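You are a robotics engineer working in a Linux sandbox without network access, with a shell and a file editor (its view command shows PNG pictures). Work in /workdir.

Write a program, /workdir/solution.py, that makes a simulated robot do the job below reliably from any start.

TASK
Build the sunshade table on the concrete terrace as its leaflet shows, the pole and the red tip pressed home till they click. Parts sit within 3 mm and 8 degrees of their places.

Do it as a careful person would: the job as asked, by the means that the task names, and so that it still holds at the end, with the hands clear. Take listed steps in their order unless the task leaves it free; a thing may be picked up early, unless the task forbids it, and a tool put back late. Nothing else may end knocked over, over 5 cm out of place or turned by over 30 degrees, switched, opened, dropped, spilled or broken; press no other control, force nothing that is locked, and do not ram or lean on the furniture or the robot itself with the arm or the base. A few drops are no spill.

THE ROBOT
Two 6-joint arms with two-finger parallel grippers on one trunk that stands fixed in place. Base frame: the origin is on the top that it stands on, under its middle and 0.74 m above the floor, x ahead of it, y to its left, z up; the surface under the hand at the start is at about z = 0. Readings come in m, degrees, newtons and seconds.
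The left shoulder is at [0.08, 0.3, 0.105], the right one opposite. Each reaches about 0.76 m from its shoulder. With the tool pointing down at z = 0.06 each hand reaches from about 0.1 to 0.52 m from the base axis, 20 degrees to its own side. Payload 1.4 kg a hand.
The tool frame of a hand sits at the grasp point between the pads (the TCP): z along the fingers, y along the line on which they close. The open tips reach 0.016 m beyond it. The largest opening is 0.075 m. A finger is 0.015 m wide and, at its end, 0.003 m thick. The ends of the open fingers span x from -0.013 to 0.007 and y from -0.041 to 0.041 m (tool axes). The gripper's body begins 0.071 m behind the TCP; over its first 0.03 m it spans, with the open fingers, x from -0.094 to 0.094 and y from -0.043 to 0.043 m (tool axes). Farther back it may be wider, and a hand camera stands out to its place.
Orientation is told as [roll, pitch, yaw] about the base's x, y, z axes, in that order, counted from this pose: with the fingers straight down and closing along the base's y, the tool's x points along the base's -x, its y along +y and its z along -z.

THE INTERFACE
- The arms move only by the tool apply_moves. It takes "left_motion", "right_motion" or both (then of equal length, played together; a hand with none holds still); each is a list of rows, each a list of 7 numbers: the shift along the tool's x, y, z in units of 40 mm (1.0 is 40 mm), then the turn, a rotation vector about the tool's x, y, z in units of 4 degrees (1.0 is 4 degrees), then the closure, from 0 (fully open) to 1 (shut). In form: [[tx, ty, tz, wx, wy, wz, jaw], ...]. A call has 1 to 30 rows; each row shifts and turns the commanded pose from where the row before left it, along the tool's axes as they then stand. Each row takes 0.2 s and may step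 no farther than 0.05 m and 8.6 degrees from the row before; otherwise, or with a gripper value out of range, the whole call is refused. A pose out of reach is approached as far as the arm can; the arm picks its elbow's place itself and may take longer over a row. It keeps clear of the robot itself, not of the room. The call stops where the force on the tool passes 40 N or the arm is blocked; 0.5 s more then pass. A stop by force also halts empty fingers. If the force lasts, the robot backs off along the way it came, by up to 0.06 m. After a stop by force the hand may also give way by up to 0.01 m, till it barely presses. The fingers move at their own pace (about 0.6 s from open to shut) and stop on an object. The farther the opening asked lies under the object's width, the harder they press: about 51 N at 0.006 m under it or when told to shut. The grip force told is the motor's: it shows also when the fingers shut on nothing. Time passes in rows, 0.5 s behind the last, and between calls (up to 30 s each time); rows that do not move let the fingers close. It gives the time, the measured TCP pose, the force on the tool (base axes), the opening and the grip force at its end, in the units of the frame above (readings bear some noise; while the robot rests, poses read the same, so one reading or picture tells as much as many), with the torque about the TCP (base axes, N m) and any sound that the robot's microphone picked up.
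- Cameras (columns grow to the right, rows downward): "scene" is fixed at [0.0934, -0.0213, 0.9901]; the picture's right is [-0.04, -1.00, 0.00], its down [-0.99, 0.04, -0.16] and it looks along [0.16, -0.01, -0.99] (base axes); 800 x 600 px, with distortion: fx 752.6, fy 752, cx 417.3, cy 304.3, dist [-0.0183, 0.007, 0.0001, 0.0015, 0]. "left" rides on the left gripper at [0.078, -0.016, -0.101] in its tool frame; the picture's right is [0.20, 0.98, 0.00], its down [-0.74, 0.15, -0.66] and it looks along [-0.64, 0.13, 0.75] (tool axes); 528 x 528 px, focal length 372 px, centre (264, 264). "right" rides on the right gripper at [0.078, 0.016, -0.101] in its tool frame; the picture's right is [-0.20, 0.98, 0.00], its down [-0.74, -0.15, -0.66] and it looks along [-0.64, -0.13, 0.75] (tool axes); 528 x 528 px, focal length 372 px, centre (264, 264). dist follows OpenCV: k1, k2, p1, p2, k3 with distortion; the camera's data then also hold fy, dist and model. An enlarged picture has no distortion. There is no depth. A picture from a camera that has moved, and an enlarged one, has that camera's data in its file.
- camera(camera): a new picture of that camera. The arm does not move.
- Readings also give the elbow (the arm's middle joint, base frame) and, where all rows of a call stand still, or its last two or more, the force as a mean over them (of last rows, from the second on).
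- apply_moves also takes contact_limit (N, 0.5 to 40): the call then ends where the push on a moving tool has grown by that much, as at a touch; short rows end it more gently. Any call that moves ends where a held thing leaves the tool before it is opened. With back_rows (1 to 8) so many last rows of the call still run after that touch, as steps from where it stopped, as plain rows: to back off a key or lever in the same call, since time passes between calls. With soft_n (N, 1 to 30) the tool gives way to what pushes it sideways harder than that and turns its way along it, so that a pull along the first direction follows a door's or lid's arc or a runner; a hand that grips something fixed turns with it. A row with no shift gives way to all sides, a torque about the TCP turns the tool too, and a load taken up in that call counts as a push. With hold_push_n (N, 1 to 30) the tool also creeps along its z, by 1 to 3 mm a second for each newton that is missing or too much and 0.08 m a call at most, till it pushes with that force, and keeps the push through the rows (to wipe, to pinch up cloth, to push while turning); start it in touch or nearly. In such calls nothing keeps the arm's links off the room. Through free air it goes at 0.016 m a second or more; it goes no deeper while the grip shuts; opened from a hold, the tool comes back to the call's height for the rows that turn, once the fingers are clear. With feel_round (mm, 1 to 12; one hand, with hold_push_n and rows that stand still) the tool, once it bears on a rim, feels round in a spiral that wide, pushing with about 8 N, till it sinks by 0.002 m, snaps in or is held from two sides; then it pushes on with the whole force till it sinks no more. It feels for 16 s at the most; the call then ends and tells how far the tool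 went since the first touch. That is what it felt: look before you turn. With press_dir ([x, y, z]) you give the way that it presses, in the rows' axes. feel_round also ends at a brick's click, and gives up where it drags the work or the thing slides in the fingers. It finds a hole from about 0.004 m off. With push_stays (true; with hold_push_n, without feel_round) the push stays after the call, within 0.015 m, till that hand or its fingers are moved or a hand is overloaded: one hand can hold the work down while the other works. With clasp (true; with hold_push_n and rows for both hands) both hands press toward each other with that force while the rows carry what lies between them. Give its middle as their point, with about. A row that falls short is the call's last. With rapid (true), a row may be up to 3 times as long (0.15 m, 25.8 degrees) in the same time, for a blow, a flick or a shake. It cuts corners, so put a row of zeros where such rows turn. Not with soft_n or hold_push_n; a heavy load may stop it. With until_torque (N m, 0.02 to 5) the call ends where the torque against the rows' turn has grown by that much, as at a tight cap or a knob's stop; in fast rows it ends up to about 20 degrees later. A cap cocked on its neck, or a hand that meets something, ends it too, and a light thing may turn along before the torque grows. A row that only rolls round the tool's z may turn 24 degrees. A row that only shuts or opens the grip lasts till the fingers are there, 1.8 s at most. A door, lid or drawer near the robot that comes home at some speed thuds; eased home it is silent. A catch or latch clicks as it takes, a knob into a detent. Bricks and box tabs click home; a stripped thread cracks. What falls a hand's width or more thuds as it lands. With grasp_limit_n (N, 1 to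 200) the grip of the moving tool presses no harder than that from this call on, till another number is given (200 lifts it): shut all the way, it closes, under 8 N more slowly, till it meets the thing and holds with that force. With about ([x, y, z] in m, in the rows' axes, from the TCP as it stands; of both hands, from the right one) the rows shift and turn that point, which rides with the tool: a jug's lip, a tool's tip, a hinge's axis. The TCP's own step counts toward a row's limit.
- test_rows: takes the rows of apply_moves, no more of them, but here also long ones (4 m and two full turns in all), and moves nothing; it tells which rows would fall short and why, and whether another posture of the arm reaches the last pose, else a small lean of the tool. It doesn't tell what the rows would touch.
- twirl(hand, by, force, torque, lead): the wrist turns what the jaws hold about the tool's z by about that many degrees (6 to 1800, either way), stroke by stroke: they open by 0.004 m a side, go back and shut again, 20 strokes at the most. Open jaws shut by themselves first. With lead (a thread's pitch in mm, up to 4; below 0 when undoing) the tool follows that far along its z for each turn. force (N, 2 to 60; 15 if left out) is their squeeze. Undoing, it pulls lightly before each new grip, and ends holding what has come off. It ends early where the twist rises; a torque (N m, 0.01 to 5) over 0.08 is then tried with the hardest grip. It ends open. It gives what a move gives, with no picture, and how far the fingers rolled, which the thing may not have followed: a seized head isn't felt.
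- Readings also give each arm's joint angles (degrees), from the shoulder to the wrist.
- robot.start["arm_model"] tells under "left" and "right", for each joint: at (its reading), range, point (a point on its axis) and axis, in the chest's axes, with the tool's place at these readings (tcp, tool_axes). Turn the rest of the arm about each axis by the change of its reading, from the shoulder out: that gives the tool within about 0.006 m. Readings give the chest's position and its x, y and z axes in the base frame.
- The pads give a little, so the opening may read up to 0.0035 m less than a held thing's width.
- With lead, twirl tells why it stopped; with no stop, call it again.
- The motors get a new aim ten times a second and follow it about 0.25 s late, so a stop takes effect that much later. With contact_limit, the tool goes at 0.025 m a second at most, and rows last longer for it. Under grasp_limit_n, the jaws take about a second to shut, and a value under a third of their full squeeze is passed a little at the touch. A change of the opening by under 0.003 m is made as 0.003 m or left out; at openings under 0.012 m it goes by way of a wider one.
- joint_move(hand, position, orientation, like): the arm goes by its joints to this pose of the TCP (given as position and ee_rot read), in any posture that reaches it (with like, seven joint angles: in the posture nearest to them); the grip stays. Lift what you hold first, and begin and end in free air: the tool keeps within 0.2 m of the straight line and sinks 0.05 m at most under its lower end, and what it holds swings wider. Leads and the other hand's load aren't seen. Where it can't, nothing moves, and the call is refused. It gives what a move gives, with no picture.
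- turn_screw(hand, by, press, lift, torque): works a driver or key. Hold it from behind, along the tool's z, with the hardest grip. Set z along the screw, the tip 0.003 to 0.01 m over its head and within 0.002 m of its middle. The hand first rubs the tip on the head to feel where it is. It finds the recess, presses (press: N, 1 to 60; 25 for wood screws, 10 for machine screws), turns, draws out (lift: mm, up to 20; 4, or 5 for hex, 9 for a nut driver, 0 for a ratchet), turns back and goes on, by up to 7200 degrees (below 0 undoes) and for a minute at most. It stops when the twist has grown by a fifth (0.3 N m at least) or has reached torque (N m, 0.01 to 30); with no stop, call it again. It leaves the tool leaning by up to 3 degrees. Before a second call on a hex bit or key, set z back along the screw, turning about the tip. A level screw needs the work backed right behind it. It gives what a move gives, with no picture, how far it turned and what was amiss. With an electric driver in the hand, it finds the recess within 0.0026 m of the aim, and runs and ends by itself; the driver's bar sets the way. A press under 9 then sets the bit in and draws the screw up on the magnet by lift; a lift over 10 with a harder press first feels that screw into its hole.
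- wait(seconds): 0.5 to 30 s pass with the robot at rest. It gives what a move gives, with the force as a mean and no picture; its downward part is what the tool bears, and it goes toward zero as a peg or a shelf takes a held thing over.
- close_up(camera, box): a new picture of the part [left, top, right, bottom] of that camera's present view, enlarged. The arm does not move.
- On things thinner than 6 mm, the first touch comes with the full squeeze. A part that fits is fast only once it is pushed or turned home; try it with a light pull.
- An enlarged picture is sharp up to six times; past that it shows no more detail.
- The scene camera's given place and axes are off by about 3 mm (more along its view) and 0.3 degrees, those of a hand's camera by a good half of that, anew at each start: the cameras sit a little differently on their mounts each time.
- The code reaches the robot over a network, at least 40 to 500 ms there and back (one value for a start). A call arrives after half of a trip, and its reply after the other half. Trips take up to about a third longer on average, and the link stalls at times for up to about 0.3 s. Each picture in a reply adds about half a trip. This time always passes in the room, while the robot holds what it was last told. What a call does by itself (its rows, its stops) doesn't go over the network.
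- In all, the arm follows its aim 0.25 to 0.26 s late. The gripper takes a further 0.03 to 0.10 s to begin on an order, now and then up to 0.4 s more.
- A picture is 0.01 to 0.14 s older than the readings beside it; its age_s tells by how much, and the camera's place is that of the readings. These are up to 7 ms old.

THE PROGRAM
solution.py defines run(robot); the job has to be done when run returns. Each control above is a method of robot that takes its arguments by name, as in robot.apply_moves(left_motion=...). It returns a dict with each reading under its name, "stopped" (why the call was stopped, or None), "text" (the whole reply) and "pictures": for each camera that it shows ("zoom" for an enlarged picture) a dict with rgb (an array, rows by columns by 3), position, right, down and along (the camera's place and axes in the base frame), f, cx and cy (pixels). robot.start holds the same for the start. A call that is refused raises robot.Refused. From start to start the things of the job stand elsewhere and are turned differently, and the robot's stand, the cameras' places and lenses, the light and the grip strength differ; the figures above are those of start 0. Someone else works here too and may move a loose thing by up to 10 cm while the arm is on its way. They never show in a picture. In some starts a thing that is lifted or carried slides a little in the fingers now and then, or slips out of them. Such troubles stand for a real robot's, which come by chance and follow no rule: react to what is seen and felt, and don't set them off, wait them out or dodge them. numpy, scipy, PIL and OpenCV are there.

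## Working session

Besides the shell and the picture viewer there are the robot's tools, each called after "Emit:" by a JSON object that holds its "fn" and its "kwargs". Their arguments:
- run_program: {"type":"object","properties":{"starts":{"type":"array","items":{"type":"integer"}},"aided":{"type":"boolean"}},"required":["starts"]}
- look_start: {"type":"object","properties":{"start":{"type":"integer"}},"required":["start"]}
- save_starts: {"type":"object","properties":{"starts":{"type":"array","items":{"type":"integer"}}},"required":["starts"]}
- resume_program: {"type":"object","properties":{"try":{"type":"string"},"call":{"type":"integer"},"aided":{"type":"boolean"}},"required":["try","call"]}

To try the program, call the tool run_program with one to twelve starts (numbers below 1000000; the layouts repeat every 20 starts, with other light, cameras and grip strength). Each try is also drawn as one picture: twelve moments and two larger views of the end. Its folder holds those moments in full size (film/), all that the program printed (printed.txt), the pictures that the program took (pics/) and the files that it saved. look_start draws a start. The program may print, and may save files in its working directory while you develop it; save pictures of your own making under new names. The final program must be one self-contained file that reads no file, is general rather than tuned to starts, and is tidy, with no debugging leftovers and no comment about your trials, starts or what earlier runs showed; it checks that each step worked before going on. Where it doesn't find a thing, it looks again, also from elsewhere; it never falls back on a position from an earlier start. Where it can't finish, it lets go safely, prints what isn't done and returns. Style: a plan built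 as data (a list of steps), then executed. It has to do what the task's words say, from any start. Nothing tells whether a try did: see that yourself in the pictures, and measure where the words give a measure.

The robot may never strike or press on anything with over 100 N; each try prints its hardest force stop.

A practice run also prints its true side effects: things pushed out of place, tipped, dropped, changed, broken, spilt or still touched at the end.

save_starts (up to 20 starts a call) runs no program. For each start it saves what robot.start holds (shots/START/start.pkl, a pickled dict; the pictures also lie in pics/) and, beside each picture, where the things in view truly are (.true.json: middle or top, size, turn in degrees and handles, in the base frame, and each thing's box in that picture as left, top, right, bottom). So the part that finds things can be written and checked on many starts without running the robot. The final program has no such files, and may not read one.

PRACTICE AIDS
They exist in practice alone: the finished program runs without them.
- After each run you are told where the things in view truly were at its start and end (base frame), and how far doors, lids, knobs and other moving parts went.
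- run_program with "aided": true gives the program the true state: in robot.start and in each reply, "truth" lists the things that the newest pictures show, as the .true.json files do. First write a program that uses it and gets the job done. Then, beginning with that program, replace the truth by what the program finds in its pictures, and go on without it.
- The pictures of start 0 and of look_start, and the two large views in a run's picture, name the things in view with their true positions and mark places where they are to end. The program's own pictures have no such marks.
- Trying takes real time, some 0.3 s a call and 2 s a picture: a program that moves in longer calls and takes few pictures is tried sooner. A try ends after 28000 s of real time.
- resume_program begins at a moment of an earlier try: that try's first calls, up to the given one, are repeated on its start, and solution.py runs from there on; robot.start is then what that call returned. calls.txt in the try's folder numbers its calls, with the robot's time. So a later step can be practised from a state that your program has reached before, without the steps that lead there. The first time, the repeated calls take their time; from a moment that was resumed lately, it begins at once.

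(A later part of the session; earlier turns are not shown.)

```bash
cd /workdir && cat src/50_room* src/60_setup* src/65_find*
```

```text
# ---------------------------------------------------------------- planning

LEVER = np.array([0.4, 0.4, 0.35, 0.28, 0.2, 0.1])
SIGHT = unit(np.array([0, -0.38, 1]))


class Room:
    """What the arms have to keep clear of, and ways through it."""

    def __init__(self, arms):
        self.arms, self.fixed, self.parts, self.bounds = arms, [], [], []
        self.random = np.random.default_rng(0)

    def things(self):
        return self.fixed + [part for part in self.parts if part.pose is not None]

    def blockers(self):
        return self.things() + [arm.body() for arm in self.arms]

    def other(self, arm):
        return self.arms[1 - self.arms.index(arm)]

    def gap(self, arm, q, width=None, load=None, skip=(), close=(), partner=None):
        """The arm's clearance at each of the joint angles q: from things, itself and the other arm.

        close are things that the fingers may all but touch.
        partner is a list of joint angles that the other arm may have; left out, it stays as it is.
        """
        centres, radii = arm.balls(q, arm.width if width is None else width, arm.load() if load is None else load)
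        low, high = centres.min((0, 1)), centres.max((0, 1))
        reach = ((low + high)[None, None] / 2, norm(high - low) / 2 + 80 * MM)
        nimble = np.r_[NIMBLE, np.ones(len(radii) - len(NIMBLE))]
        gaps = [thing.gap(centres, radii, nimble if thing in close else 1) for thing in self.things() + self.bounds
                if thing is not arm.held and thing not in skip and thing.gap(*reach)[0] < 10 * MM]
        coarse = np.flatnonzero((radii > 12 * MM) | (np.arange(len(radii)) % 6 == 0))
        centres, radii = centres[:, coarse], radii[coarse]
        other = self.other(arm)
        for angles in [other.q] if partner is None else partner:
            body = other.body(angles)
            keep = (body.radii > 12 * MM) | (np.arange(len(body.radii)) % 6 == 0)
            gaps.append(apart(centres, radii, body.centres[keep], body.radii[keep]) - 15 * MM)
        upper, hand = len(LINKS[0]), sum(map(len, LINKS))
        for near in (centres[:, :upper], radii[:upper] + 6 * MM), (arm.column[:, :3], arm.column[:, 3] + 30 * MM):
            gaps.append(3 * apart(centres[:, hand:], radii[hand:], *near))
        return np.min([*gaps, arm.chain.outreach(q) - 45 * MM], 0)

    def route(self, arm, goal, margin):
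        """A list of joint angles that leads the arm to the goal, by two trees that grow together."""
        ends = np.array([arm.q, goal])
        spare = self.gap(arm, ends) - 3 * MM

        def free(a, b):
            q = np.linspace(a, b, 2 + int(norm((b - a) * LEVER) / (10 * MM)))
            need = np.minimum(margin, (spare + 0.15 * norm((q[:, None] - ends) * LEVER)).min(1))
            return q, np.logical_and.accumulate(self.gap(arm, q) >= need)

        def grow(tree, target):
            near = min(tree, key=lambda way: norm((way[-1] - target) * LEVER))
            q, clear = free(near[-1], target)
            if clear.sum() > 2 or clear.all():
                tree.append(near + [target if clear.all() else q[clear][-2]])
            return clear.all()

        trees = [[ends[0]]], [[ends[1]]]
        low, high = arm.chain.low + 8 * DEG, arm.chain.high - 8 * DEG
        joined = grow(trees[0], goal)
        for count in range(500):
            if joined:
                break
            spread = min(0.05 + 0.004 * count, 0.3) / LEVER
            target = ends[0] + self.random.random() * (goal - ends[0]) + self.random.normal(0, spread)
            grow(trees[count % 2], np.clip(target, low, high))
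            joined = grow(trees[1 - count % 2], trees[count % 2][-1][-1])
        if not joined:
            raise Trouble('no free way for the %s arm' % arm.hand)
        way = trees[0][-1] + trees[1][-1][-2::-1]
        for _ in range(25 if len(way) > 2 else 0):
            i, j = np.sort(self.random.choice(len(way) - 1, 2, replace=False))
            a, b = (way[k] + self.random.random() * (way[k + 1] - way[k]) for k in (i, j))
            if free(a, b)[1].all():
                way = way[:i + 1] + [a, b] + way[j + 1:]
        return way

    def travel(self, arm, goal, margin=18 * MM):
        if abs(goal - arm.q).max() > 1.5 * DEG:
            arm.follow(self.route(arm, goal, margin))

    def outlooks(self, arm, point, distances, margin, partner=None):
        """Free joint angles from which the hand's camera sees a point past the fingers, and its poses."""
        yaw, pitch, side, roll = self.random.uniform((-90, 85, -55, -110), (90, 205, 55, 110), (30000, 4)).T * DEG
        axes = about(2, heading(point - arm.chain.foot) + yaw) @ about(1, pitch) @ about(0, side) @ about(2, roll)
        axes = axes @ arm.mount[:3, :3]
        cameras = pose(axes, point - self.random.uniform(*distances, (len(axes), 1)) * (axes @ SIGHT))
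        q = arm.solve(cameras @ inverse(arm.mount))
        keep = np.flatnonzero(arm.chain.usable(q) & (cameras[:, 2, 3] > point[2] + 10 * MM))
        if len(keep):
            cells = np.rint(4 * unit(cameras[keep, :3, 3] - point) + 4).astype(int) @ [81, 9, 1]
            keep = keep[np.argsort(np.bincount(cells)[cells] * self.random.random(len(keep)))[:700]]
            keep = keep[self.gap(arm, q[keep], partner=partner) > margin]
        return q[keep], cameras[keep]


def apart(centres, radii, others, other_radii):
    """The least clearance of each set of balls from other balls."""
    squares = ((centres ** 2).sum(-1)[..., None] + (others ** 2).sum(-1)[..., None, :]
               - 2 * centres @ np.swapaxes(others, -1, -2))
    return (np.sqrt(np.maximum(squares, 0)) - radii[:, None] - other_radii).min((-2, -1))


# ---------------------------------------------------------------- getting ready

class Bench:
    """The robot at its work place: finds the site, and calibrates cameras and arms on the terrace."""

    def __init__(self, robot):
        self.robot = robot
        self.arms = [Arm(robot, hand) for hand in HANDS]
        self.room = Room(self.arms)
        self.terrace, self.board = Thing('terrace', TERRACE), Thing('board', BOARD)
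        self.leaflet = Thing('leaflet', LEAFLET_ROOM)
        picture = robot.start['pictures']['scene']
        self.scene = View(picture, camera_reading(picture))
        self.rests = {}
        self.room.parts = [Part(step.kind) for step in PLAN]

    def look(self, point=None, span=None):
        """A picture from the scene camera, enlarged round a point if one is given."""
        view = View(photograph(self.robot, 'scene', self.scene, point, span), self.scene.pose, self.scene.white)
        if point is None:
            self.scene = view
        return view

    def find_site(self):
        """Finds board, terrace and leaflet in the last scene picture; tells whether it shows them."""
        view, pair = self.scene, [self.terrace, self.board]
        bodies = [arm.body() for arm in self.arms]
        rough = search([view], pair, shift(0.3) @ spin(np.arange(-75, 76, 3) * DEG),
                       lattice(6 * MM, (0.18, 0.24, 0)), [])[0][1]
        self.terrace.pose = self.board.pose = search([view], pair, rough @ spin(np.arange(-2, 3) * DEG),
                                                     lattice(1.5 * MM, (8 * MM, 8 * MM, 0)), bodies)[0][1]
        fit([view], pair, [play(pair, self.board.pose, (10, 10, 0), (0, 0, 3)), play([view], view.pose, 4, 0.3)],
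            pair + bodies)
        site = self.board.pose
        leaning = site @ shift(0.175) @ spin(np.arange(-8, 9) * DEG) @ pose(about(1, -LEAFLET_SLOPE))
        self.leaflet.pose = search([view], [Thing('leaflet', LEAFLET)], leaning,
                                   lattice(3 * MM, (0.04, 0.16, 0), site[:3, :3]), bodies)[0][1]
        self.room.fixed = [self.terrace, self.board, self.leaflet, Thing('table', TABLE, np.eye(4)),
                           Thing('stand', STAND, site), Thing('poolside', POOLSIDE, site),
                           Thing('other leaflet', OTHER_LEAFLET, site)]
        self.room.fixed += [Thing('peg', PEG, site @ shift(*np.array(at) * MM)) for at in PEGS]
        self.room.bounds = [Thing('boom', BOOM, np.eye(4)), Thing('wall', WALL, site)]
        self.room.bounds += [Thing('foot', ARM_FOOT, pose(place=arm.chain.foot * [1, 0.9, 0])) for arm in self.arms]
        return support([view], self.board, pair + bodies)[0] > 0.5

    def choose_rests(self):
        """Three postures for each arm: each hides little of the table, least of all what those before hide."""
        spots = np.transpose(combine(np.arange(0.12, 0.6, 0.03), np.arange(-0.42, 0.43, 0.03), 0.02))
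        spots = np.vstack([spots, *(carry(self.held_by_board(k), k.shape.skin[::25]) for k in (POLE, TABLE_TOP))])
        spots = spots[self.scene.shows(spots, [])]
        for arm in self.arms:
            side = np.sign(arm.chain.foot[1])
            q = np.transpose(combine(side * np.arange(0, 141, 10), (-42, -20, 5, 30), (55, 80, 105, 125), (30, 80), 0, 0)) * DEG
            q = q[arm.chain.usable(q) & (self.room.gap(arm, q, partner=[]) > 35 * MM)]
            wrists = arm.frames(q)[3][:, :3, 3]
            bother = 1.5 * abs(side * q[:, 0] - 40 * DEG) + 4 * norm(wrists - arm.chain.foot - 0.2 * EZ)
            hidden = np.array([arm.body(angles).hides(self.scene.eye, spots) for angles in q])
            weight, self.rests[arm] = np.exp(-norm(spots - self.terrace.middle) / 0.3), []
            for _ in range(3):
                best = np.argmin(hidden @ weight + bother)
                self.rests[arm].append(q[best])
                weight = weight * np.where(hidden[best], 8, 0.8)

    def rest(self, *arms, choice=0, margin=18 * MM):
        for arm in arms or self.arms:
            self.room.travel(arm, self.rests[arm][choice], margin)

    def whiten(self, view):
        """The colour cast of a view's camera, from the board."""
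        spots = np.transpose(combine(np.arange(-100, 121, 20) * MM, np.arange(-290, 291, 20) * MM, 6 * MM))
        spots = carry(self.board.pose, spots)
        x, y = view.pixels(spots[view.shows(spots, self.room.blockers())]).astype(int).T
        return view.rgb[y, x] / BOARD_COLOUR

    def calibrate(self, arm):
        """Looks at the terrace from many sides and fits the arm's errors to what it sees; tells whether it could."""
        pair, tried, casts = [self.terrace, self.board], [], []
        before, arm.sightings = self.terrace.pose, []
        for count in range(16):
            known = len(arm.sightings)
            margin = (22 if known > 1 else 45) * MM
            q, cameras = self.room.outlooks(arm, self.terrace.middle, (0.2, 0.4) if known > 1 else (0.27, 0.33), margin)
            steep = unit(cameras[:, :3, 3] - self.terrace.middle)[:, 2]
            q, steep = q[steep > 0.5], steep[steep > 0.5]
            if not len(q):
                continue
            if known:
                merit = norm((q[:, None] - np.array(tried)) * [1.5, 1, 1, 1, 1, 0.7]).min(1)
            else:
                merit = steep - norm(q[:, 4:]) + self.room.random.normal(0, 0.1 * count, len(q))
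            tried.append(q[merit.argmax()])
            self.room.travel(arm, tried[-1], margin)
            view, blockers = arm.look(), self.room.blockers()
            span = (40, 20, 15)[known] * MM if known < 3 else 10 * MM
            swings = self.terrace.pose @ spin(np.arange(-6, 7, 2) * DEG * (1 if known < 2 else 0.3))
            found = search([view], pair, swings, lattice(span / 14, (span, span, span / 5), view.pose[:3, :3]), blockers)
            view.pose = self.terrace.pose @ inverse(found[0][1]) @ view.pose
            fit([view], [self.terrace], [play([view], self.terrace.pose, 10, 3)], blockers, (6, 4, 3))
            covariance = fit([view], pair, [play([view], self.terrace.pose, 10, 3)], blockers, (5, 3, 2, 2))
            edges, _, seen = support([view], self.terrace, blockers)
            off = inverse(self.terrace.pose) @ arm.tool @ arm.mount @ inverse(view.pose) @ self.terrace.pose  #D
            log('cal', arm.hand, arm.q / DEG, 'edges %.2f %d' % (edges, seen), 'pred', off[:3, 3] / MM, turn_of(off[:3, :3]) / DEG)  #D
            if edges > 0.65 and seen > 150:
                arm.calibrate(view.pose, self.terrace.pose, covariance)
                casts.append(self.whiten(view))
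            else:  #D
                snap('cal', [view], pair, blockers)  #D
            if len(arm.sightings) == 9:
                break
        self.rest(arm)
        self.follow_terrace()
        if len(arm.sightings) < 5 or norm((self.terrace.pose - before)[:2, 3]) > 2 * MM:
            return False
        arm.white = np.median(np.vstack(casts), 0)
        log('errors', arm.errors[:3] / MM, arm.errors[3:12] / DEG, arm.errors[12:15] / MM, arm.errors[15:18] / DEG, arm.errors[18], arm.white)  #D
        return True

    def prepare(self):
        for arm in self.arms:
            arm.send(arm.straight(shift(z=65 * MM) @ arm.aim @ pose(about(1, -15 * DEG))))
        for _ in range(2):
            self.look()
            if self.find_site():
                break
        unknown = [Thing('clutter', CLUTTER, np.eye(4)), Thing('pole', POLE.shape, self.held_by_board(POLE))]
        self.room.bounds += unknown
        self.choose_rests()
        self.rest(margin=40 * MM)
        self.look()
        if not self.find_site():
            raise Trouble('the terrace is not to be seen')
        self.scene.white = np.median(self.whiten(self.scene), 0)
        snap('site', [self.scene], [self.terrace, self.board, Thing('l', LEAFLET, self.leaflet.pose)], self.room.blockers())  #D
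        unknown[1].pose = self.held_by_board(POLE)
        self.room.bounds += unknown
        for choice in range(3):
            self.rest(choice=choice, margin=40 * MM)
            if self.follow_terrace():
                break
        self.board.pose = self.terrace.pose
        self.rest(margin=40 * MM)
        for arm in self.arms:
            if not any(self.calibrate(arm) for _ in range(3)):
                raise Trouble('the %s camera does not make out the terrace' % arm.hand)
        del self.room.bounds[-2:]

    def held_by_board(self, kind):
        return self.board.pose @ shift(*np.array(kind.holder) * MM)

    def built(self):
        return [part for part in self.room.parts if part.seat is not None]

    def ground(self, point):
        """The height of the surface under a point."""
        for slab in self.terrace, self.board:
            x, y, _ = carry(inverse(slab.pose), point[None])[0]
            if slab.shape.low[0] < x < slab.shape.high[0] and slab.shape.low[1] < y < slab.shape.high[1]:
                return slab.shape.high[2]
        return 0.0

    def follow_terrace(self):
        """Finds the terrace anew, with all that is built on it: where it was, or round there in the whole picture."""
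        terrace, before = self.terrace, self.terrace.pose
        blockers = [b for b in self.room.blockers() if b is not terrace]
        if self.scene.shows(carry(before, terrace.shape.fixed_edges[:, :3]), blockers).mean() < 0.3:
            return False
        for wide in False, True:
            if wide:
                terrace.pose = search([self.look()], [terrace], before @ spin(np.arange(-40, 41, 2) * DEG),
                                      lattice(3 * MM, (0.12, 0.12, 0)), blockers)[0][1]
            view = self.look(terrace.middle, 0.19)
            terrace.pose = search([view], [terrace], terrace.pose @ spin(np.arange(-3, 4) * DEG),
                                  lattice(1 * MM, (8 * MM, 8 * MM, 0)), blockers)[0][1]
            fit([view], [terrace], [play([terrace], terrace.pose, (3, 3, 0), (0, 0, 2))], blockers)
            edges, _, seen = support([view], terrace, blockers)
            log('terrace', (inverse(before) @ terrace.pose)[:3, 3] / MM, '%.1f deg %.2f %d' % (heading((inverse(before) @ terrace.pose)[:, 0]) / DEG, edges, seen))  #D
            if edges > 0.5 and seen > 60:
                for part in self.built():
                    part.pose = terrace.pose @ part.seat
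                return True
            snap('terrace', [view], [terrace], blockers)  #D
        terrace.pose = before
        return False


# ---------------------------------------------------------------- finding the parts

class Finder:
    """Keeps the parts' poses up to date."""

    def __init__(self, bench):
        self.bench, self.room, self.ransacked = bench, bench.room, False

    def others(self, part):
        return [thing for thing in self.room.blockers() if thing is not part]

    def loose(self):
        """The parts that lie about, the largest first."""
        parts = [part for part in self.room.parts if part.seat is None and all(a.held is not part for a in self.room.arms)]
        return sorted(parts, key=lambda part: -part.shape.radius)

    def borne_out(self, views, part, least, colour=0.25):
        """The share of a part's edges that show; 0 if it is too small, or if little more and little colour show."""
        edges, colours, seen = support(views, part, self.room.blockers())
        log('  support', part.name, '%.2f %.2f %d' % (edges, colours, seen))  #D
        return edges * (seen > 15 and edges > least and edges + colours > least + colour)

    def blots(self, view, part):
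        """The pixels round which a view has most of a part's colour, leaving out what is known."""
        likeness = view.likeness(part.shape.colours[-1][0]).copy()
        for other in self.room.parts:
            if other is not part and other.pose is not None:
                corners = view.pixels(carry(other.pose, other.shape.skin)).clip(-9999, 9999).astype('i4')
                cv2.fillConvexPoly(likeness, cv2.convexHull(corners), 0)
        blockers = [b for b in self.room.blockers() if b not in self.room.parts and b is not self.bench.terrace]
        ray = view.eye - view.on_level(view.centre, 0)
        size = part.shape.radius * view.focal / norm(ray) * np.sqrt(unit(ray)[2])
        heat, blots = cv2.GaussianBlur(likeness, (0, 0), 0.6 * size), []
        for _ in range(40):
            _, peak, _, pixel = cv2.minMaxLoc(heat)
            if peak < 0.15 or len(blots) == 4:
                break
            cv2.circle(heat, pixel, int(2 * size), 0, -1)
            point = view.on_level(np.array(pixel), 15 * MM)[None]
            if CLUTTER.distance(point)[0] < 0.15 and view.shows(point, blockers)[0]:
                blots.append(np.array(pixel))
        return blots

    def poses_at(self, view, part, pixel):
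        """A part's poses at rest that have the middle of its colour at a pixel."""
        found = []
        for frame in part.resting():
            centre = carry(frame, part.shape.colours[-1][1]).mean(0)
            levels = [self.bench.ground(view.on_level(pixel, centre[2] + z)) for z in (0, BOARD.high[2], DECK)]
            found += [pose(place=view.on_level(pixel, centre[2] + z) - centre) @ frame for z in {*levels[:2], max(levels)}]
        return found

    def guesses(self, view, part):
        """The likeliest poses of a part that lies about in a whole view."""
        blockers, found = self.others(part), []
        if part.kind.holder:
            for tile in shift(*combine((0.17, 0.33, 0.49), np.arange(-0.4, 0.41, 0.16), BOARD.high[2])):
                found += search([view], [part], tile @ part.resting(), lattice(3 * MM, (0.082, 0.082, 0)), [])[:1]
        else:
            reach = 6 * MM + 0.3 * part.shape.radius
            for pixel in self.blots(view, part):
                near = lattice(reach / 6, (reach, reach, 0))
                found += search([view], [part], self.poses_at(view, part, pixel), near, blockers)[:1]
        return [frame for _, frame in sorted(found, key=lambda entry: -entry[0])[:4]]

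    def sunk(self, part, frame):
        """How deep a part at a pose would reach into the board or the terrace."""
        skin = carry(frame[None], part.shape.skin)
        return max(0, *(-slab.gap(skin, 0)[0] - 1 * MM for slab in (self.bench.board, self.bench.terrace)))

    def likeliest(self, view, part, frames, step, reach):
        """Of some poses with level shifts, the one that best matches a view and is neither sunk nor aloft."""
        def likelihood(entry):
            score, frame = entry
            middle = carry(frame, part.shape.height / 2 * EZ[None])[0]
            aloft = max(0, part.lowest(frame) - self.bench.ground(middle))
            return score - (self.sunk(part, frame) + 0.1 * aloft + 0.02 * middle[2]) / (12 * MM)

        return max(search([view], [part], frames, lattice(step, (reach, reach, 0)), self.others(part)), key=likelihood)[1]

    def refine(self, view, part, frames, reach):
        """Fits a part that lies about to a close view, starting from the best of some poses."""
        blockers = self.others(part)
        part.pose = self.likeliest(view, part, frames, 1 * MM, reach)
        if part.kind.period > 10:
            part.pose = search([view], [part], part.rockings(part.pose[:3, 3], (3.5, 7)), lattice(0.6 * MM, (3 * MM,) * 3), blockers)[0][1]
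        fit([view], [part], part.leeway((3, 3, 1), 2), self.room.blockers())

    def prop_up(self, view, part):
        """Tilts a part that doesn't look as if it lay flat, keeping its lowest point's level, if that fits better."""
        def merit():
            return support([view], part, self.room.blockers())[0] - self.sunk(part, part.pose) / (8 * MM)

        flat, flat_merit, level = part.pose, merit(), part.lowest()
        if flat_merit > 0.75:
            return
        for tilts, step in ((8, 16, 24, 32), 1.5 * MM), ((4, 8), 1 * MM), ((2, 4), 0.6 * MM), ((1, 2), 0.6 * MM):
            frames, ray = part.rockings(part.middle, tilts), view.eye - part.middle
            frames = pose(place=np.outer(level - part.lowest(frames), ray / ray[2])) @ frames
            part.pose = self.likeliest(view, part, frames, step, 5 * step)
        fit([view], [part], part.leeway((2, 2, 0.5), 1), self.room.blockers())
        log('  propped %.2f for %.2f' % (merit(), flat_merit), 'tilt %.1f' % (np.arccos(np.clip(part.pose[2, 2], -1, 1)) / DEG))  #D
        if merit() < max(flat_merit + 0.08, 0.65):
            part.pose = flat

    def examine(self, camera, part, guess, on_holder=False):
        """Takes an enlarged picture round a guess and fits the part to it; gives the fit's merit, 0 if it is not there."""
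        part.pose = guess
        view = camera.look(part.middle, part.size + 40 * MM)
        if on_holder:
            self.refine(view, part, [guess], 2 * MM)
        else:
            pixel = view.pixels(carry(guess, part.shape.colours[-1][1]).mean(0))
            self.refine(view, part, self.poses_at(view, part, pixel), 10 * MM)
            self.prop_up(view, part)
        snap('find ' + part.name, [view], [part], self.room.blockers(), (part.middle, 0.5 * part.size + 0.015))  #D
        in_sight = view.shows(carry(part.pose, part.shape.skin), self.others(part)).mean()
        return self.borne_out([view], part, 0.7 if part.kind.holder else 0.55, 0.5) * in_sight * (in_sight > 0.4)

    def seek(self, camera, view, part):
        """Looks for a part on its holder, if it has one, and then all over a whole view."""
        if part.kind.holder:
            home = self.bench.held_by_board(part.kind)
            if view.shows(carry(home, part.shape.skin), self.others(part)).mean() < 0.4:
                return
            if self.examine(camera, part, home, on_holder=True):
                return
        part.pose, found = None, [(0, None)]
        for guess in self.guesses(view, part):
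            found.append((self.examine(camera, part, guess), part.pose))
            if found[-1][0] > 0.68:
                break
        part.pose = max(found, key=lambda entry: entry[0])[1]

    def sweep(self, camera):
        """Looks with one camera for the parts that are missing, and drops those that have gone."""
        view = camera.look()
        if camera is self.bench:
            self.bench.follow_terrace()
            for part in self.loose():
                if part.pose is not None:
                    edges, colours, seen = support([view], part, self.room.blockers())
                    if seen > 30 and (colours < 0.3 or edges + colours < 0.8):
                        log('gone', part.name, '%.2f %.2f %d' % (edges, colours, seen))  #D
                        part.pose = None
        for part in self.loose():
            if part.pose is None:
                self.seek(camera, view, part)
                compare(self.bench, part)  #D

    def survey(self, kind):
        """Brings all poses up to date, looking again from elsewhere for what is missing; gives the parts of a kind."""
        bench = self.bench

        def found():
            return [part for part in self.loose() if part.kind is kind and part.pose is not None]

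        def content():
            return all(part.pose is not None for part in self.loose()) or self.ransacked and found()

        for choice in range(3):
            bench.rest(choice=choice)
            self.sweep(bench)
            if content():
                return found()
        for y, x in zip(*combine((0.3, -0.3, 0.1, -0.1, 0.48, -0.48), (0.22, 0.45))):
            arm, spot = bench.arms[int(y < 0)], np.array([x, y, 0])
            bench.rest(self.room.other(arm))
            q, cameras = self.room.outlooks(arm, spot, (0.28, 0.4), 30 * MM)
            if len(q):
                self.room.travel(arm, q[unit(cameras[:, :3, 3] - spot)[:, 2].argmax()])
                self.sweep(arm)
            if content():
                break
        self.ransacked = True
        bench.rest()
        if not found():
            raise Trouble('the %s is nowhere to be seen' % kind.name)
        return found()
```

```bash
cd /workdir && cat src/70_grasp*; cat dev/t32.py; cat dev/snapshot.py; cat dev/hooks.py
```

```text
# ---------------------------------------------------------------- choosing grasps
# A grasp is the tool's pose in the part's frame.  A round part looks the same after a turn about its axis,
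# so a grasp stands for all its turns, and the turn is chosen anew for picking up and for putting down.

TILTS = np.arange(-180, 180, 7.5) * DEG
DROPS = np.array([60, 45, 32, 22, 14, 7, 0]) * MM
HOVER = 12 * MM
PRESS_LEVER = 140 * MM
SPREADS = np.array([20, 11, 6]) * MM
CARES = 1, 0.5, 0.15
Grasps = namedtuple('Grasps', 'poses cost')
Pick = namedtuple('Pick', 'cost part arm part_pose tool spread stop', defaults=(None,) * 6)


def grasps_of(kind):
    """All grasps at which only the pads meet the part."""
    hold, tilt, turns = combine(range(len(kind.holds)), TILTS, np.arange(0, kind.period, 10) * DEG)
    height, depth = np.array(kind.holds)[hold].T * MM
    poses = shift(z=height) @ spin(turns) @ pose(about(1, np.pi - tilt)) @ shift(z=-depth)
    body, gaps = Thing('part', kind.shape, np.eye(4)), []
    for grasp in poses:
        finger = FINGER + [0, grip_width(kind.shape, grasp) / 2 + 2.5 * MM, 0, 0]
        balls = np.vstack([PALM, finger, finger * [1, -1, 1, 1]])
        gaps.append(body.gap(carry(grasp, balls[:, :3])[None], balls[:, 3], NIMBLE[-len(balls):])[0])
    keep = np.array(gaps) > 5 * MM
    return Grasps(poses[keep], 0.8 * hold[keep] + (8 * MM / np.array(gaps)[keep]) ** 2)


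def grip_width(shape, grasp):
    """A shape's width where the fingers meet it."""
    return shape.width((grasp @ PADS)[..., 2, 3].clip(2 * MM, shape.height - 2 * MM))


def leverage(arm, q):
    """The lever on the soft wrist joints of a push straight down."""
    frames = arm.frames(q)
    return norm(frames[-1][..., :2, 3] - frames[2][..., :2, 3])


class Planner:
    """Finds the hand and the grasp that bring a part from where it is to where it should be.

    whim is how much chance has a say, so that another attempt goes another way.
    care is the share of the usual margins that is kept; it is less where nothing else will do.
    """

    def __init__(self, bench):
        self.bench, self.room, self.whim, self.care = bench, bench.room, 0, 1
        self.grasps = {part: grasps_of(part.kind) for part in self.room.parts}

    def headroom(self, part, frame, tool):
        """How far a tool has to rise to have its fingers clear of a part at a pose, and the part off the pole."""
        rise = np.maximum(carry(frame, part.shape.skin)[:, 2].max() - tool[..., 2, 3] + 28 * MM, 30 * MM)
        threaded = part.kind is not POLE and norm((frame - self.bench.terrace.pose)[:2, 3]) < 6 * MM
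        return np.maximum(rise, POLE_TOP + HOVER - frame[2, 3]) if threaded else rise

    def turned(self, part, frame, grasps):
        return frame @ spin(np.arange(0, 360, part.kind.period) * DEG) @ grasps[:, None]

    def strain(self, arm, part, frame, tools, rises, spread):
        """The cost of each tool pose at each rise over a part at a pose; infinite from where it can't be reached.

        spread is how much wider than the part the fingers have to open.
        """
        cost = np.full((len(rises), *tools.shape[:2]), np.inf)
        care = self.care
        live = (care * abs(tools[..., 2, 1]) < 0.2) & (tools[..., 2, 2] < 0.35)
        widths = np.round(grip_width(part.shape, inverse(frame) @ tools), 3)
        close = [thing for thing in self.room.things() if thing.name in SURFACES or thing in self.bench.built()]
        for level, rise in enumerate(rises):
            q = arm.solve(shift(z=rise) @ tools)
            live &= arm.chain.usable(q, care) & (q[..., 2] > (12 + 20 * care) * DEG)
            for width in np.unique(widths[live]):
                these = live & (widths == width)
                gap = self.room.gap(arm, q[these], min(width + spread, JAW), np.zeros((0, 3)), [part], close)
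                live[these] = gap > care * 5 * MM
                cost[level][these] = (10 * MM / gap.clip(1 * MM)) ** 2
            awkward = (q[..., 4] / (45 * DEG)) ** 2 + (8 * DEG / arm.chain.slack(q).clip(DEG)) ** 2
            awkward += sum(20 * np.exp(-(norm((q - stop) * LEVER) / 0.07) ** 2) for stop in arm.stops)
            cost[level] = np.where(live, cost[level] + awkward, np.inf)
        return np.maximum.accumulate(cost)

    def on_table(self, arm, part, frame, grasps, spread=SPREADS[0], press=False):
        """For each grasp: the cost and the tool's pose at its best turn, with the part at rest at a pose."""
        tools = self.turned(part, frame, grasps)
        rise = self.headroom(part, frame, tools)
        cost = self.strain(arm, part, frame, tools, [rise, rise / 2, 0], spread)[-1]
        if press:
            cost += (leverage(arm, arm.solve(tools)) / (20 * MM)) ** 2
        else:
            cost += (np.arccos(np.clip(-tools[..., 2, 2], -1, 1)) / (40 * DEG)) ** 2
        return cost.min(1), tools[range(len(tools)), cost.argmin(1)]

    def on_seat(self, arm, part, step, grasps):
        """For each grasp: the cost, and the tool's pose where it lets the part go at or over its seat."""
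        seat = self.bench.terrace.pose @ seat_of(step)
        tools = self.turned(part, seat, grasps)
        travel = (step.mouth - step.seat[1]) * MM
        drops = DROPS[DROPS < travel - 10 * MM] if step.on_pole and not step.press else np.zeros(1)
        rises = [self.headroom(part, seat, tools), *np.arange(travel, drops[0], -25 * MM), *drops]
        cost = self.strain(arm, part, seat, tools, rises, 12 * MM)[-len(drops):] + drops[:, None, None] / (12 * MM)
        if step.press:
            cost += (leverage(arm, arm.solve(tools)) / (30 * MM)) ** 2
        if step.on_pole and part.shape.radius < 10 * MM:  # the hand's camera should see the pole beside the part
            cost += 4 * (unit(carry(grasps, arm.mount[None, :3, 3]))[..., 2] > 0.85)
        cost = cost.swapaxes(0, 1).reshape(len(grasps), -1)
        drop, turns = np.unravel_index(cost.argmin(1), (len(drops), tools.shape[1]))
        return cost.min(1), shift(z=drops[drop]) @ tools[range(len(tools)), turns]

    def pick(self, part, frame, afterwards, spreads=SPREADS, press=False):
        """The best way to pick a part up at a pose, given each arm's cost of what follows with each grasp."""
        grasps, best = self.grasps[part], Pick(np.inf)
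        for narrow, spread in enumerate(spreads):
            for end in ends_of(part, frame) if best.cost > 4 * narrow + 2 else ():
                for arm, later in afterwards.items():
                    keep = np.isfinite(later)
                    if keep.any():
                        cost, tools = self.on_table(arm, part, end, grasps.poses[keep], spread, press)
                        cost += later[keep] + grasps.cost[keep] + 4 * narrow
                        cost += self.whim * (self.room.random.random(len(cost)) + self.room.random.random())
                        if cost.min() < best.cost:
                            best = Pick(cost.min(), part, arm, end, tools[cost.argmin()], spread)
        return best

    def free_places(self, part, near):
        """Poses on the table or the board at which the part may be left, nearest to a point first."""
        spots = np.transpose(combine(np.arange(0.2, 0.5, 0.02), np.arange(-0.36, 0.37, 0.02), 0.0))
        room = 0.5 * part.size + 8 * MM
        rim = room * about(2, np.arange(8) * np.pi / 4)[:, :, 0]
        levels = np.array([[self.bench.ground(spot + to) for to in rim] for spot in spots])
        spots[:, 2] = levels[:, 0]
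        gaps = np.min([thing.gap(spots[:, None] + 5 * MM * EZ, room) for thing in self.room.things()
                       if thing is not part and thing.name not in ('table', 'board')], 0)
        order = np.argsort(norm(spots - near) - 3 * gaps.clip(0, 40 * MM))
        chosen = []
        for i in order[((np.ptp(levels, axis=1) == 0) & (gaps > 10 * MM))[order]]:
            if all(norm(spots[i] - spot) > 0.09 for spot in chosen):
                chosen.append(spots[i])
        return pose(place=np.array(chosen).reshape(-1, 3))

    def stopovers(self, part):
        """Poses at which a part may be laid down for a while."""
        frames = part.resting()
        frames = frames[frames[:, 2, 2] > -0.5][::1 + len(frames) // 14]
        frames = [frame for place in self.free_places(part, part.middle)[:4] for frame in place @ frames]
        return frames + [self.bench.held_by_board(POLE)] * (part.kind is POLE)

    def drop_off(self, arm, wanted):
        """A pose for the held part at rest, the one wanted if possible, and the lift over it at which to let go."""
        part, grasp = arm.held, inverse(arm.in_hand)[None]
        for frames in [] if wanted is None else [wanted], self.stopovers(part):
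            for lift, self.care in zip(shift(z=np.array([0, 2, 5, 12, 30]) * MM), (0.4, 0.3, 0.2, 0.1, 0.1)):
                options = [self.on_table(arm, part, lift @ frame, grasp, SPREADS[1]) for frame in frames]
                cost, tools = min(options, key=lambda option: option[0][0], default=([np.inf], None))
                if np.isfinite(cost[0]):
                    return inverse(lift) @ tools[0] @ arm.in_hand, lift
        raise Trouble('there is no room to put the %s down' % part.name)

    def release(self, arm, step):
        """The pose at or over its seat at which the held part is to be let go."""
        for self.care in 0.4, 0.05:
            cost, tools = self.on_seat(arm, arm.held, step, inverse(arm.in_hand)[None])
            if np.isfinite(cost[0]):
                return tools[0] @ arm.in_hand
        raise Trouble('the %s sits badly in the fingers' % arm.held.name)

    def plan_press(self, part):
        """The pick of a part in its seat from which a hand can push best."""
        anyhow = {arm: np.zeros(len(self.grasps[part].poses)) for arm in self.room.arms}
        for self.care in CARES:
            best = self.pick(part, part.pose, anyhow, press=True)
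            if best.arm:
                return best
        raise Trouble('no hand reaches the %s from above' % part.name)

    def plan(self, parts, step):
        """The best pick of one of some parts for a step."""
        for self.care in CARES:
            best = min((self.way_for(part, step) for part in parts), key=lambda pick: pick.cost)
            if best.arm:
                return best
        for part in parts:
            part.pose = None
        raise Trouble('no grasp reaches the %s' % step.kind.name)

    def way_for(self, part, step):
        """The best pick of a part; its stop, if it has one, is a pose to lay the part down at on the way."""
        grasps = self.grasps[part].poses
        seated = {arm: self.on_seat(arm, part, step, grasps)[0] for arm in self.room.arms}
        best = self.pick(part, part.pose, seated)
        log('plan', part.name, best.arm and best.arm.hand, '%.1f' % best.cost)  #D
        for frame in self.stopovers(part) if best.cost > 12 else ():
            onward = 4 + self.pick(part, frame, seated, SPREADS[:1]).cost
            if onward < best.cost - 1:
                first = self.pick(part, part.pose, {arm: onward + self.on_table(arm, part, frame, grasps)[0]
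                                                    for arm in self.room.arms})
                if first.cost < best.cost:
                    best = first._replace(stop=frame)
                    log('  via', frame[:3, 3] / MM, frame[:3, 2], first.arm.hand, '%.1f, onward %.1f' % (first.cost, onward))  #D
            if best.cost < 12:
                break
        return best


def seat_of(step):
    return shift(0, *np.array(step.seat) * MM) @ spin(-90 * DEG)


def ends_of(part, frame):
    """A part's pose and, if both its ends are alike, the same with its ends swapped."""
    swapped = frame @ shift(z=part.shape.height) @ pose(about(1, np.pi))
    return [end for end in (frame, swapped) if end[2, 2] > -0.5] if part.kind.two_way else [frame]
"""line_up on snapshots, with the recorded views, against the truth"""
import sys,glob,os;sys.path.insert(0,'dev')
import lib,snapshot
from lib import *
from replay import Replay,End
V=os.environ.get('V');DEV['out']='view'
if not V: lib.log=lambda *a:None
if not os.environ.get('SNAP'): lib.snap=lambda *a:None
only=os.environ.get('ONLY','all')
def tilt(p): return np.arccos(np.clip(p[2,2],-1,1))/DEG
def job(run,f,rp):
    rp.i=i=int(os.path.basename(f)[:4]);DEV['calls'][:]=[(0,0,{})]*i
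    b,(arm,step,path)=snapshot.restore(lib,f,rp);p=arm.held
    if only!='all' and p.name not in only: return
    helper=b.room.other(arm);n=[0]
    def travel(a,goal):
        k=0
        while rp.calls[rp.i][0]=='apply_moves' and helper.hand+'_motion' in rp.calls[rp.i][1]:
            a.drift=np.eye(4);a.note(tool_reading(rp.calls[rp.i][2],a.hand));rp.i+=1;k+=1
        if rp.calls[rp.i][0]!='close_up' or rp.calls[rp.i][1]['camera']!=helper.hand: raise Trouble('wants another view')
        n[0]+=1
    b.room.travel=travel;b.gauge.outlooks=lambda *a:(np.zeros((9,6)),np.arange(9.),np.ones(9))
    tr=[t for t in rp.calls[i][2]['truth'] if t['name']==TRUE_NAMES.get(p.name,p.name)]
    tr=min(tr,key=lambda t:norm(t['centre']-p.middle)) if tr else {'tilt':np.nan,'centre':np.full(3,np.nan)}
    ter=[t for c in rp.calls[:i] for t in c[2].get('truth') or [] if t['name']=='concrete terrace'][-1]
    off=np.r_[b.bench.terrace.pose[:2,3]-ter['centre'][:2],0];t0=tilt(p.pose);msg=''
    try: b.gauge.line_up(arm,step,path)
    except Trouble as e: msg=str(e)
    e=(p.middle-tr['centre']-off)/MM
    bad=abs(tilt(p.pose)-tr['tilt'])>2 or abs(e).max()>1.8
    print(run[-11:],i,p.name,'prior %.1f fit %.1f true %.0f'%(t0,tilt(p.pose),tr['tilt']),'err',e,'views',n[0],msg,'<<<<' if bad else '',flush=True)
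if __name__=='__main__':
  for run in sys.argv[1:]:
    run,_,at=run.partition(':');rp=Replay(run)
    for f in sorted(glob.glob(run+'/state/*%s_line_up.pkl'%at)): job(run,f,rp)
"""snapshot.py RUN...: replays a try with its own source and pickles the builder at chosen moments into RUN/state/"""
import sys,os,pickle,importlib.util,io
sys.path.insert(0,'/workdir/dev')
from replay import *
def constants(m):
    c={}
    for k,v in vars(m).items():
        if k.isupper() and isinstance(v,(m.Box,m.Lathe,m.Kind)): c[k]=v
        if isinstance(v,m.Kind): c[k+'.shape']=v.shape
    for i,s in enumerate(m.PLAN): c['PLAN%d'%i]=s
    return c
def dump(m,obj,path):
    ids={id(v):k for k,v in constants(m).items()}
    class P(pickle.Pickler):
        def persistent_id(s,o):
            if isinstance(o,m.Recorder): return 'robot'
            if isinstance(o,type) and o.__module__==m.__name__: return 'class '+o.__name__
            if isinstance(o,m.View): o.maps={}
            return ids.get(id(o))
    with open(path,'wb') as f: P(f,2).dump(obj)
def restore(m,path,robot):
    c=constants(m)
    class U(pickle.Unpickler):
        def persistent_load(s,k): return robot if k=='robot' else getattr(m,k[6:]) if k.startswith('class ') else c[k]
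    return U(open(path,'rb')).load()
if __name__=='__main__':
  for run in sys.argv[1:]:
    spec=importlib.util.spec_from_file_location('old',run+'/solution.py');m=importlib.util.module_from_spec(spec);sys.modules['old']=m;spec.loader.exec_module(m)
    m.log=m.trace=m.snap=lambda *a:None;m.DEV['out']='/tmp';os.makedirs(run+'/state',exist_ok=True);B=[]
    def hook(cls,name):
        f=getattr(cls,name)
        def g(self,*a):
            if name=='attempt': B[:]=[self]
            scene=B[0].bench.scene;tone=scene.tone;rgb=scene.rgb;scene.tone=scene.rgb=None
            dump(m,(B[0],a),'%s/state/%04d_%s.pkl'%(run,len(m.DEV['calls']),name));scene.tone,scene.rgb=tone,rgb
            return f(self,*a)
        setattr(cls,name,g)
    hook(m.Builder,'attempt');hook(m.Builder,'insert');hook(m.Gauge,'in_fingers');hook(m.Gauge,'line_up');hook(m.Gauge,'measure');hook(m.Gauge,'before_grip')
    try: m.plain_run(m.Recorder(Replay(run)))
    except End as e: print(e)
    print(run,len(m.DEV['calls']),flush=True)

# ---------------------------------------------------------------- development hooks
import pickle, time, os, traceback
np.set_printoptions(precision=1, suppress=True, linewidth=220)
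DEV = dict(calls=[], snaps=0, t0=time.time(), out='.')
def log(*a):
    with open(DEV['out'] + '/log.txt', 'a') as f: print('[%d %.0fs]' % (len(DEV['calls']), time.process_time()), *a, file=f)
    if DEV['out'] != '.': print('[%d]' % len(DEV['calls']), *a)
def overlay(v, things, blockers, crop=None, size=420):
    o = np.zeros(2); w, h = v.size; k = 1
    if crop is not None:
        c = v.pixels(crop[0]); r = crop[1] * v.focal / norm(crop[0] - v.eye); k = size / (2 * r); o = c - r; w = h = size
    im = cv2.warpAffine(v.rgb[..., ::-1].copy(), np.array([[k, 0, -o[0] * k], [0, k, -o[1] * k]]), (int(w), int(h)), flags=cv2.INTER_CUBIC)
    for i, t in enumerate(things):
        for u in (v.pixels(v.outline(t, blockers)[0]) - o) * k:
            cv2.circle(im, tuple(int(x) for x in np.round(u * 16)), 8, ((0, 255, 0), (255, 255, 0), (255, 0, 255))[min(i, 2)], -1, cv2.LINE_AA, 4)
    return im
def snap(tag, views, things, blockers, crop=None):
    ims = [overlay(v, things, blockers, crop) for v in views]; h = max(i.shape[0] for i in ims)
    os.makedirs(DEV['out'] + '/snap', exist_ok=True)
    cv2.imwrite('%s/snap/%04d_%s.jpg' % (DEV['out'], len(DEV['calls']), tag.replace(' ', '_')), np.hstack([np.pad(i, ((0, h - i.shape[0]), (0, 0), (0, 0))) for i in ims]), [1, 92])
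class Recorder:
    def __init__(s, robot):
        s.robot, s.start, s.Refused = robot, robot.start, robot.Refused
    def __getattr__(s, name):
        def call(**k):
            r = getattr(s.robot, name)(**k)
            keep = dict(r)
            keep['pictures'] = {c: dict(p, rgb=cv2.imencode('.png', np.asarray(p['rgb']))[1]) for c, p in r.get('pictures', {}).items()}
            if DEV['out'] == '.':
                with open('rec.pkl', 'ab') as f: pickle.dump((name, k, keep), f)
            DEV['calls'].append((name, k, dict(keep, pictures={})))
            for t in r.get('truth') or []:
                if t['name'] in ('concrete terrace',): DEV['ter'] = t
            return r
        return call
plain_run = run
def run(robot):
    rec = Recorder(robot); pickle.dump(robot.start, open('rec.pkl', 'wb')); cv2.setNumThreads(1)
    try: plain_run(rec)
    except Exception: print(traceback.format_exc()[-900:]); log(traceback.format_exc())
TRACE = []
def trace(*a):
    with open(DEV['out'] + '/trace.txt', 'a') as f: print('[%d]' % len(DEV['calls']), *a, file=f)
def heard(reply):
    extra = [l for l in reply['text'].splitlines() if not l.startswith(('t:', 'left_', 'right_', 'chest', 'stops so far')) and 'joints allow' not in l]
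    if extra or reply['stopped']: log('TEXT', extra, reply['stopped'])
TRUE_NAMES = {'stool': 'toy stool', 'short blue sleeve': 'short paper sleeve', 'long pink sleeve': 'long paper sleeve', 'red tip': 'sunshade tip'}
def compare(bench, part):
    if part.pose is None: return log('  MISSING', part.name)
    rel = carry(inverse(bench.terrace.pose), part.middle[None])[0] / MM
    tr = DEV['calls'][-1][2].get('truth') if DEV['calls'] else None
    DEV['ter'] = ([t for t in tr or [] if t['name'] == 'concrete terrace'] or [DEV.get('ter')])[0]
    c = [t for t in tr or [] if t['name'] == TRUE_NAMES.get(part.name, part.name)]
    msg = ''
    if c and DEV['ter']:
        off = np.r_[bench.terrace.pose[:2, 3] - DEV['ter']['centre'][:2], 0]
        t = min(c, key=lambda t: norm(t['centre'] + off - part.middle)); msg = 'err %s true tilt %s' % ((part.middle - t['centre'] - off) / MM, t['tilt'])
    log('  at', part.name, rel, 'tilt %.1f' % (np.arccos(np.clip(part.pose[2, 2], -1, 1)) / DEG), msg)
def true_seat(part):
    c = [t for t in DEV['calls'][-1][2].get('truth') or [] if t['name'] == TRUE_NAMES.get(part.name, part.name)]
    if c and DEV.get('ter'):
        t = min(c, key=lambda t: norm(t['centre'] - part.middle))
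        log('  TRUE', part.name, (np.array(t['centre']) - np.r_[DEV['ter']['centre'][:2], 0]) / MM, {k: t[k] for k in t if k in ('tilt', 'turn', 'yaw')}, 'terrace', np.array(DEV['ter']['centre']) / MM, {k: DEV['ter'][k] for k in DEV['ter'] if k in ('tilt', 'turn', 'yaw')})
```

```bash
cd /workdir && ls runs/022_start15/snap | tail -30; grep -n -E '^\[12[2-9][0-9]|^\[13[01][0-9]' runs/022_start15/log.txt | cut -c1-260 | head -80
```

```text
1087_find_small_canopy.jpg
1092_before_small_canopy.jpg
1103_held_small_canopy.jpg
1106_held_small_canopy.jpg
1109_line_small_canopy.jpg
1112_line_small_canopy.jpg
1128_measure_small_canopy.jpg
1140_measure_small_canopy.jpg
1144_review_large_canopy.jpg
1145_review_small_canopy.jpg
1150_before_red_tip.jpg
1166_held_red_tip.jpg
1172_review_large_canopy.jpg
1173_review_small_canopy.jpg
1176_find_red_tip.jpg
1179_before_red_tip.jpg
1188_held_red_tip.jpg
1191_held_red_tip.jpg
1220_before_red_tip.jpg
1234_held_red_tip.jpg
1255_review_large_canopy.jpg
1256_review_small_canopy.jpg
1259_find_red_tip.jpg
1264_before_red_tip.jpg
1284_held_red_tip.jpg
1287_held_red_tip.jpg
1291_line_red_tip.jpg
1296_line_red_tip.jpg
1300_line_red_tip.jpg
1302_line_red_tip.jpg
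421:[1220 327s]   relook [1.  0.8 0.7]
422:[1220 327s]   support red tip 0.86 0.96 79
423:[1231 327s]   gripped right width 13.2 of 14.0 left 0.1
424:[1234 327s]   support red tip 0.50 0.82 54
425:[1234 328s]   support red tip 0.70 0.58 55
426:[1234 328s]   support red tip 0.65 0.87 53
427:[1234 328s]   support red tip 0.56 0.90 51
428:[1234 328s]   in hand [-0.3 -0.6  0. ] [  0.7 -12.1  -0.2] width 13.2
429:[1235 328s] DROP red tip [308.3 165.6  25. ]
430:[1237 328s] TROUBLE let go on purpose
431:[1241 329s] ===== red tip onto the pole
432:[1246 337s] terrace [-0. -0.  0.] 0.0 deg 1.00 245
433:[1246 337s] TROUBLE the red tip sits badly in the fingers
434:[1248 337s] ===== red tip onto the pole
435:[1250 338s] TEXT ['stopped in row 7 (right hand): the held thing left the tool; the commanded pose is now the measured one'] stopped in row 7 (right hand): the held thing left the tool; the commanded pose is now the measured one
436:[1250 338s] TROUBLE the right arm was stopped: stopped in row 7 (right hand): the held thing left the tool; the commanded pose is now the measured one
437:[1253 338s] ===== red tip onto the pole
438:[1255 339s]   review large canopy [ 2.1 -0.8  2.8] turn 0.5
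439:[1255 339s]   support large canopy 0.87 0.87 146
440:[1256 340s]   review small canopy [0.1 0.5 0.2] turn 0.1
441:[1256 340s]   support small canopy 0.96 1.00 134
442:[1258 340s] terrace [-0.1 -0.   0. ] 0.1 deg 1.00 245
443:[1259 342s]   support red tip 0.92 0.91 97
444:[1259 342s]   at red tip [  64.4 -341.4    7. ] tilt 89.7 err [ 3.1 -0.3  0. ] true tilt 90
445:[1259 343s] plan red tip right 26.9
446:[1264 355s]   relook [-1.  -1.1  0.3]
447:[1264 355s]   support red tip 0.87 1.00 56
448:[1275 355s]   gripped right width 13.4 of 14.0 left -0.8
449:[1284 355s]   support red tip 0.88 0.77 35
450:[1284 355s]   in hand [-0.3 -0.5 -0.5] [ 0.   0.  -0.1] width 13.4
451:[1287 356s]   support red tip 0.89 0.63 33
452:[1287 356s]   in hand [-0.1 -0.   0.1] [ 0.  0. -0.] width 13.4
453:[1291 357s]   scores [(7, 570), (2, 569), (8, 554), (1, 548), (6, 540), (3, 485), (0, 480), (5, 468), (4, 418), (-1, 405), (-3, 311), (-2, 308), (-4, 285), (-5, 262), (-8, 239), (-6, 236), (-7, 235)]
454:[1291 357s]   line up [-2.4  1.3  9.4] tilt [ 6.  -1.4] drift [-3.9 -0.2  0.2] ways [] [[41, 35], [61, 91]]
455:[1296 360s]   scores [(6, 523), (7, 518), (5, 496), (8, 486), (3, 439), (0, 434), (4, 432), (1, 427), (2, 418), (-1, 260), (-2, 109), (-8, 0), (-7, 0), (-6, 0), (-5, 0), (-4, 0), (-3, 0)]
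456:[1296 361s]   line up [-3.1  5.4 11. ] tilt [18.3 -6.8] drift [-14.6   1.3   1.6] ways [] [[13, 5], [13, 92], [27, 86]]
457:[1297 365s] TEXT ['the left forearm leant on something, up to 13 N'] None
458:[1300 366s]   scores [(5, 452), (1, 441), (4, 439), (2, 428), (1, 423), (2, 420), (3, 417), (3, 404), (0, 390), (0, 384), (-1, 320), (-2, 68), (-5, 0), (-4, 0), (-3, 0), (-3, 0), (-2, 0)]
459:[1300 366s]   line up [-10.7   9.1  11. ] tilt [12.2 -7.6] drift [-55.5  23.3   7.4] ways [] [[0, 0], [0, 100], [34, 82], [34, 85]]
460:[1302 367s]   scores [(-1, 0), (-1, 0), (-1, 0), (-1, 0), (-1, 0), (-1, 0), (0, 0), (0, 0), (0, 0), (0, 0), (0, 0), (0, 0), (0, 0), (0, 0), (0, 0), (0, 0), (0, 0)]
461:[1302 367s]   line up [-53.3  21.   17.2] tilt [ 5.9 -2.7] drift [-77.7  43.1   3.6] ways [] [[0, 0], [0, 0], [0, 73], [0, 87], [0, 90]]
462:[1302 367s] TROUBLE the red tip and its seat are not seen from two sides
```

```bash
cd /workdir && cat dev/sheet.py dev/ed.py dev/drop.py; df -h /workdir | tail -1; du -sh runs
```

```text
"""sheet.py cols size glob... -> view/a.png"""
import sys,glob,cv2,os;sys.path.insert(0,'/workdir/dev')
from show import *
n,size=int(sys.argv[1]),int(sys.argv[2]);ims=[]
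for g in sys.argv[3:]:
    for f in sorted(glob.glob(g)):
        im=cv2.imread(f);h=im.shape[0]
        parts=[im[:,i:i+h] for i in range(0,im.shape[1],h)] if im.shape[1]%h==0 else [im]
        ims+=[label(cv2.resize(p,(size*p.shape[1]//h,size),interpolation=cv2.INTER_AREA),os.path.basename(f)[:-4]) for p in parts]
cv2.imwrite('/workdir/view/a.png',grid(ims,n))
def sub(f,a,b):
    f='/workdir/src/'+f if '/' not in f else f
    s=open(f).read(); assert s.count(a)>=1,(f,a); open(f,'w').write(s.replace(a,b))

# practice only: lets each part go once, early on its way, to exercise the recovery
_insert = Builder.insert
def _dropping_insert(self, arm, step):
    done = DEV.setdefault('dropped', set())
    rng = DEV.setdefault('rng', np.random.default_rng(int(abs(self.bench.terrace.pose[0, 3]) * 1e7)))
    if step.name in done or step is PLAN[1]: return _insert(self, arm, step)
    done.add(step.name)
    for _ in range(20):
        goal = shift(*rng.uniform(-.025, .025, 2), rng.uniform(0, .025)) @ arm.tool
        q = arm.solve(goal)
        if arm.chain.usable(q, .3) and self.room.gap(arm, q[None])[0] > 8 * MM:
            arm.follow([arm.q, q]); break
    log('DROP', arm.held.name, arm.held.middle / MM)
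    arm.closure = np.clip(1 - (arm.width + 8 * MM) / JAW, 0, 1)
    with suppress(Trouble): arm.send([arm.aim] * 4)
    arm.closure = 1.0
    with suppress(Trouble): arm.send([arm.aim])
    raise Trouble('let go on purpose')
Builder.insert = _dropping_insert
/dev/vda        252G   10G   72G  13% /
8.4G	runs
```

```bash
cd /workdir && python3 dev/sheet.py 4 330 runs/022_start15/snap/{1188,1234,1264,1284,1287,1291,1296}*
```

```text
(no output)
```

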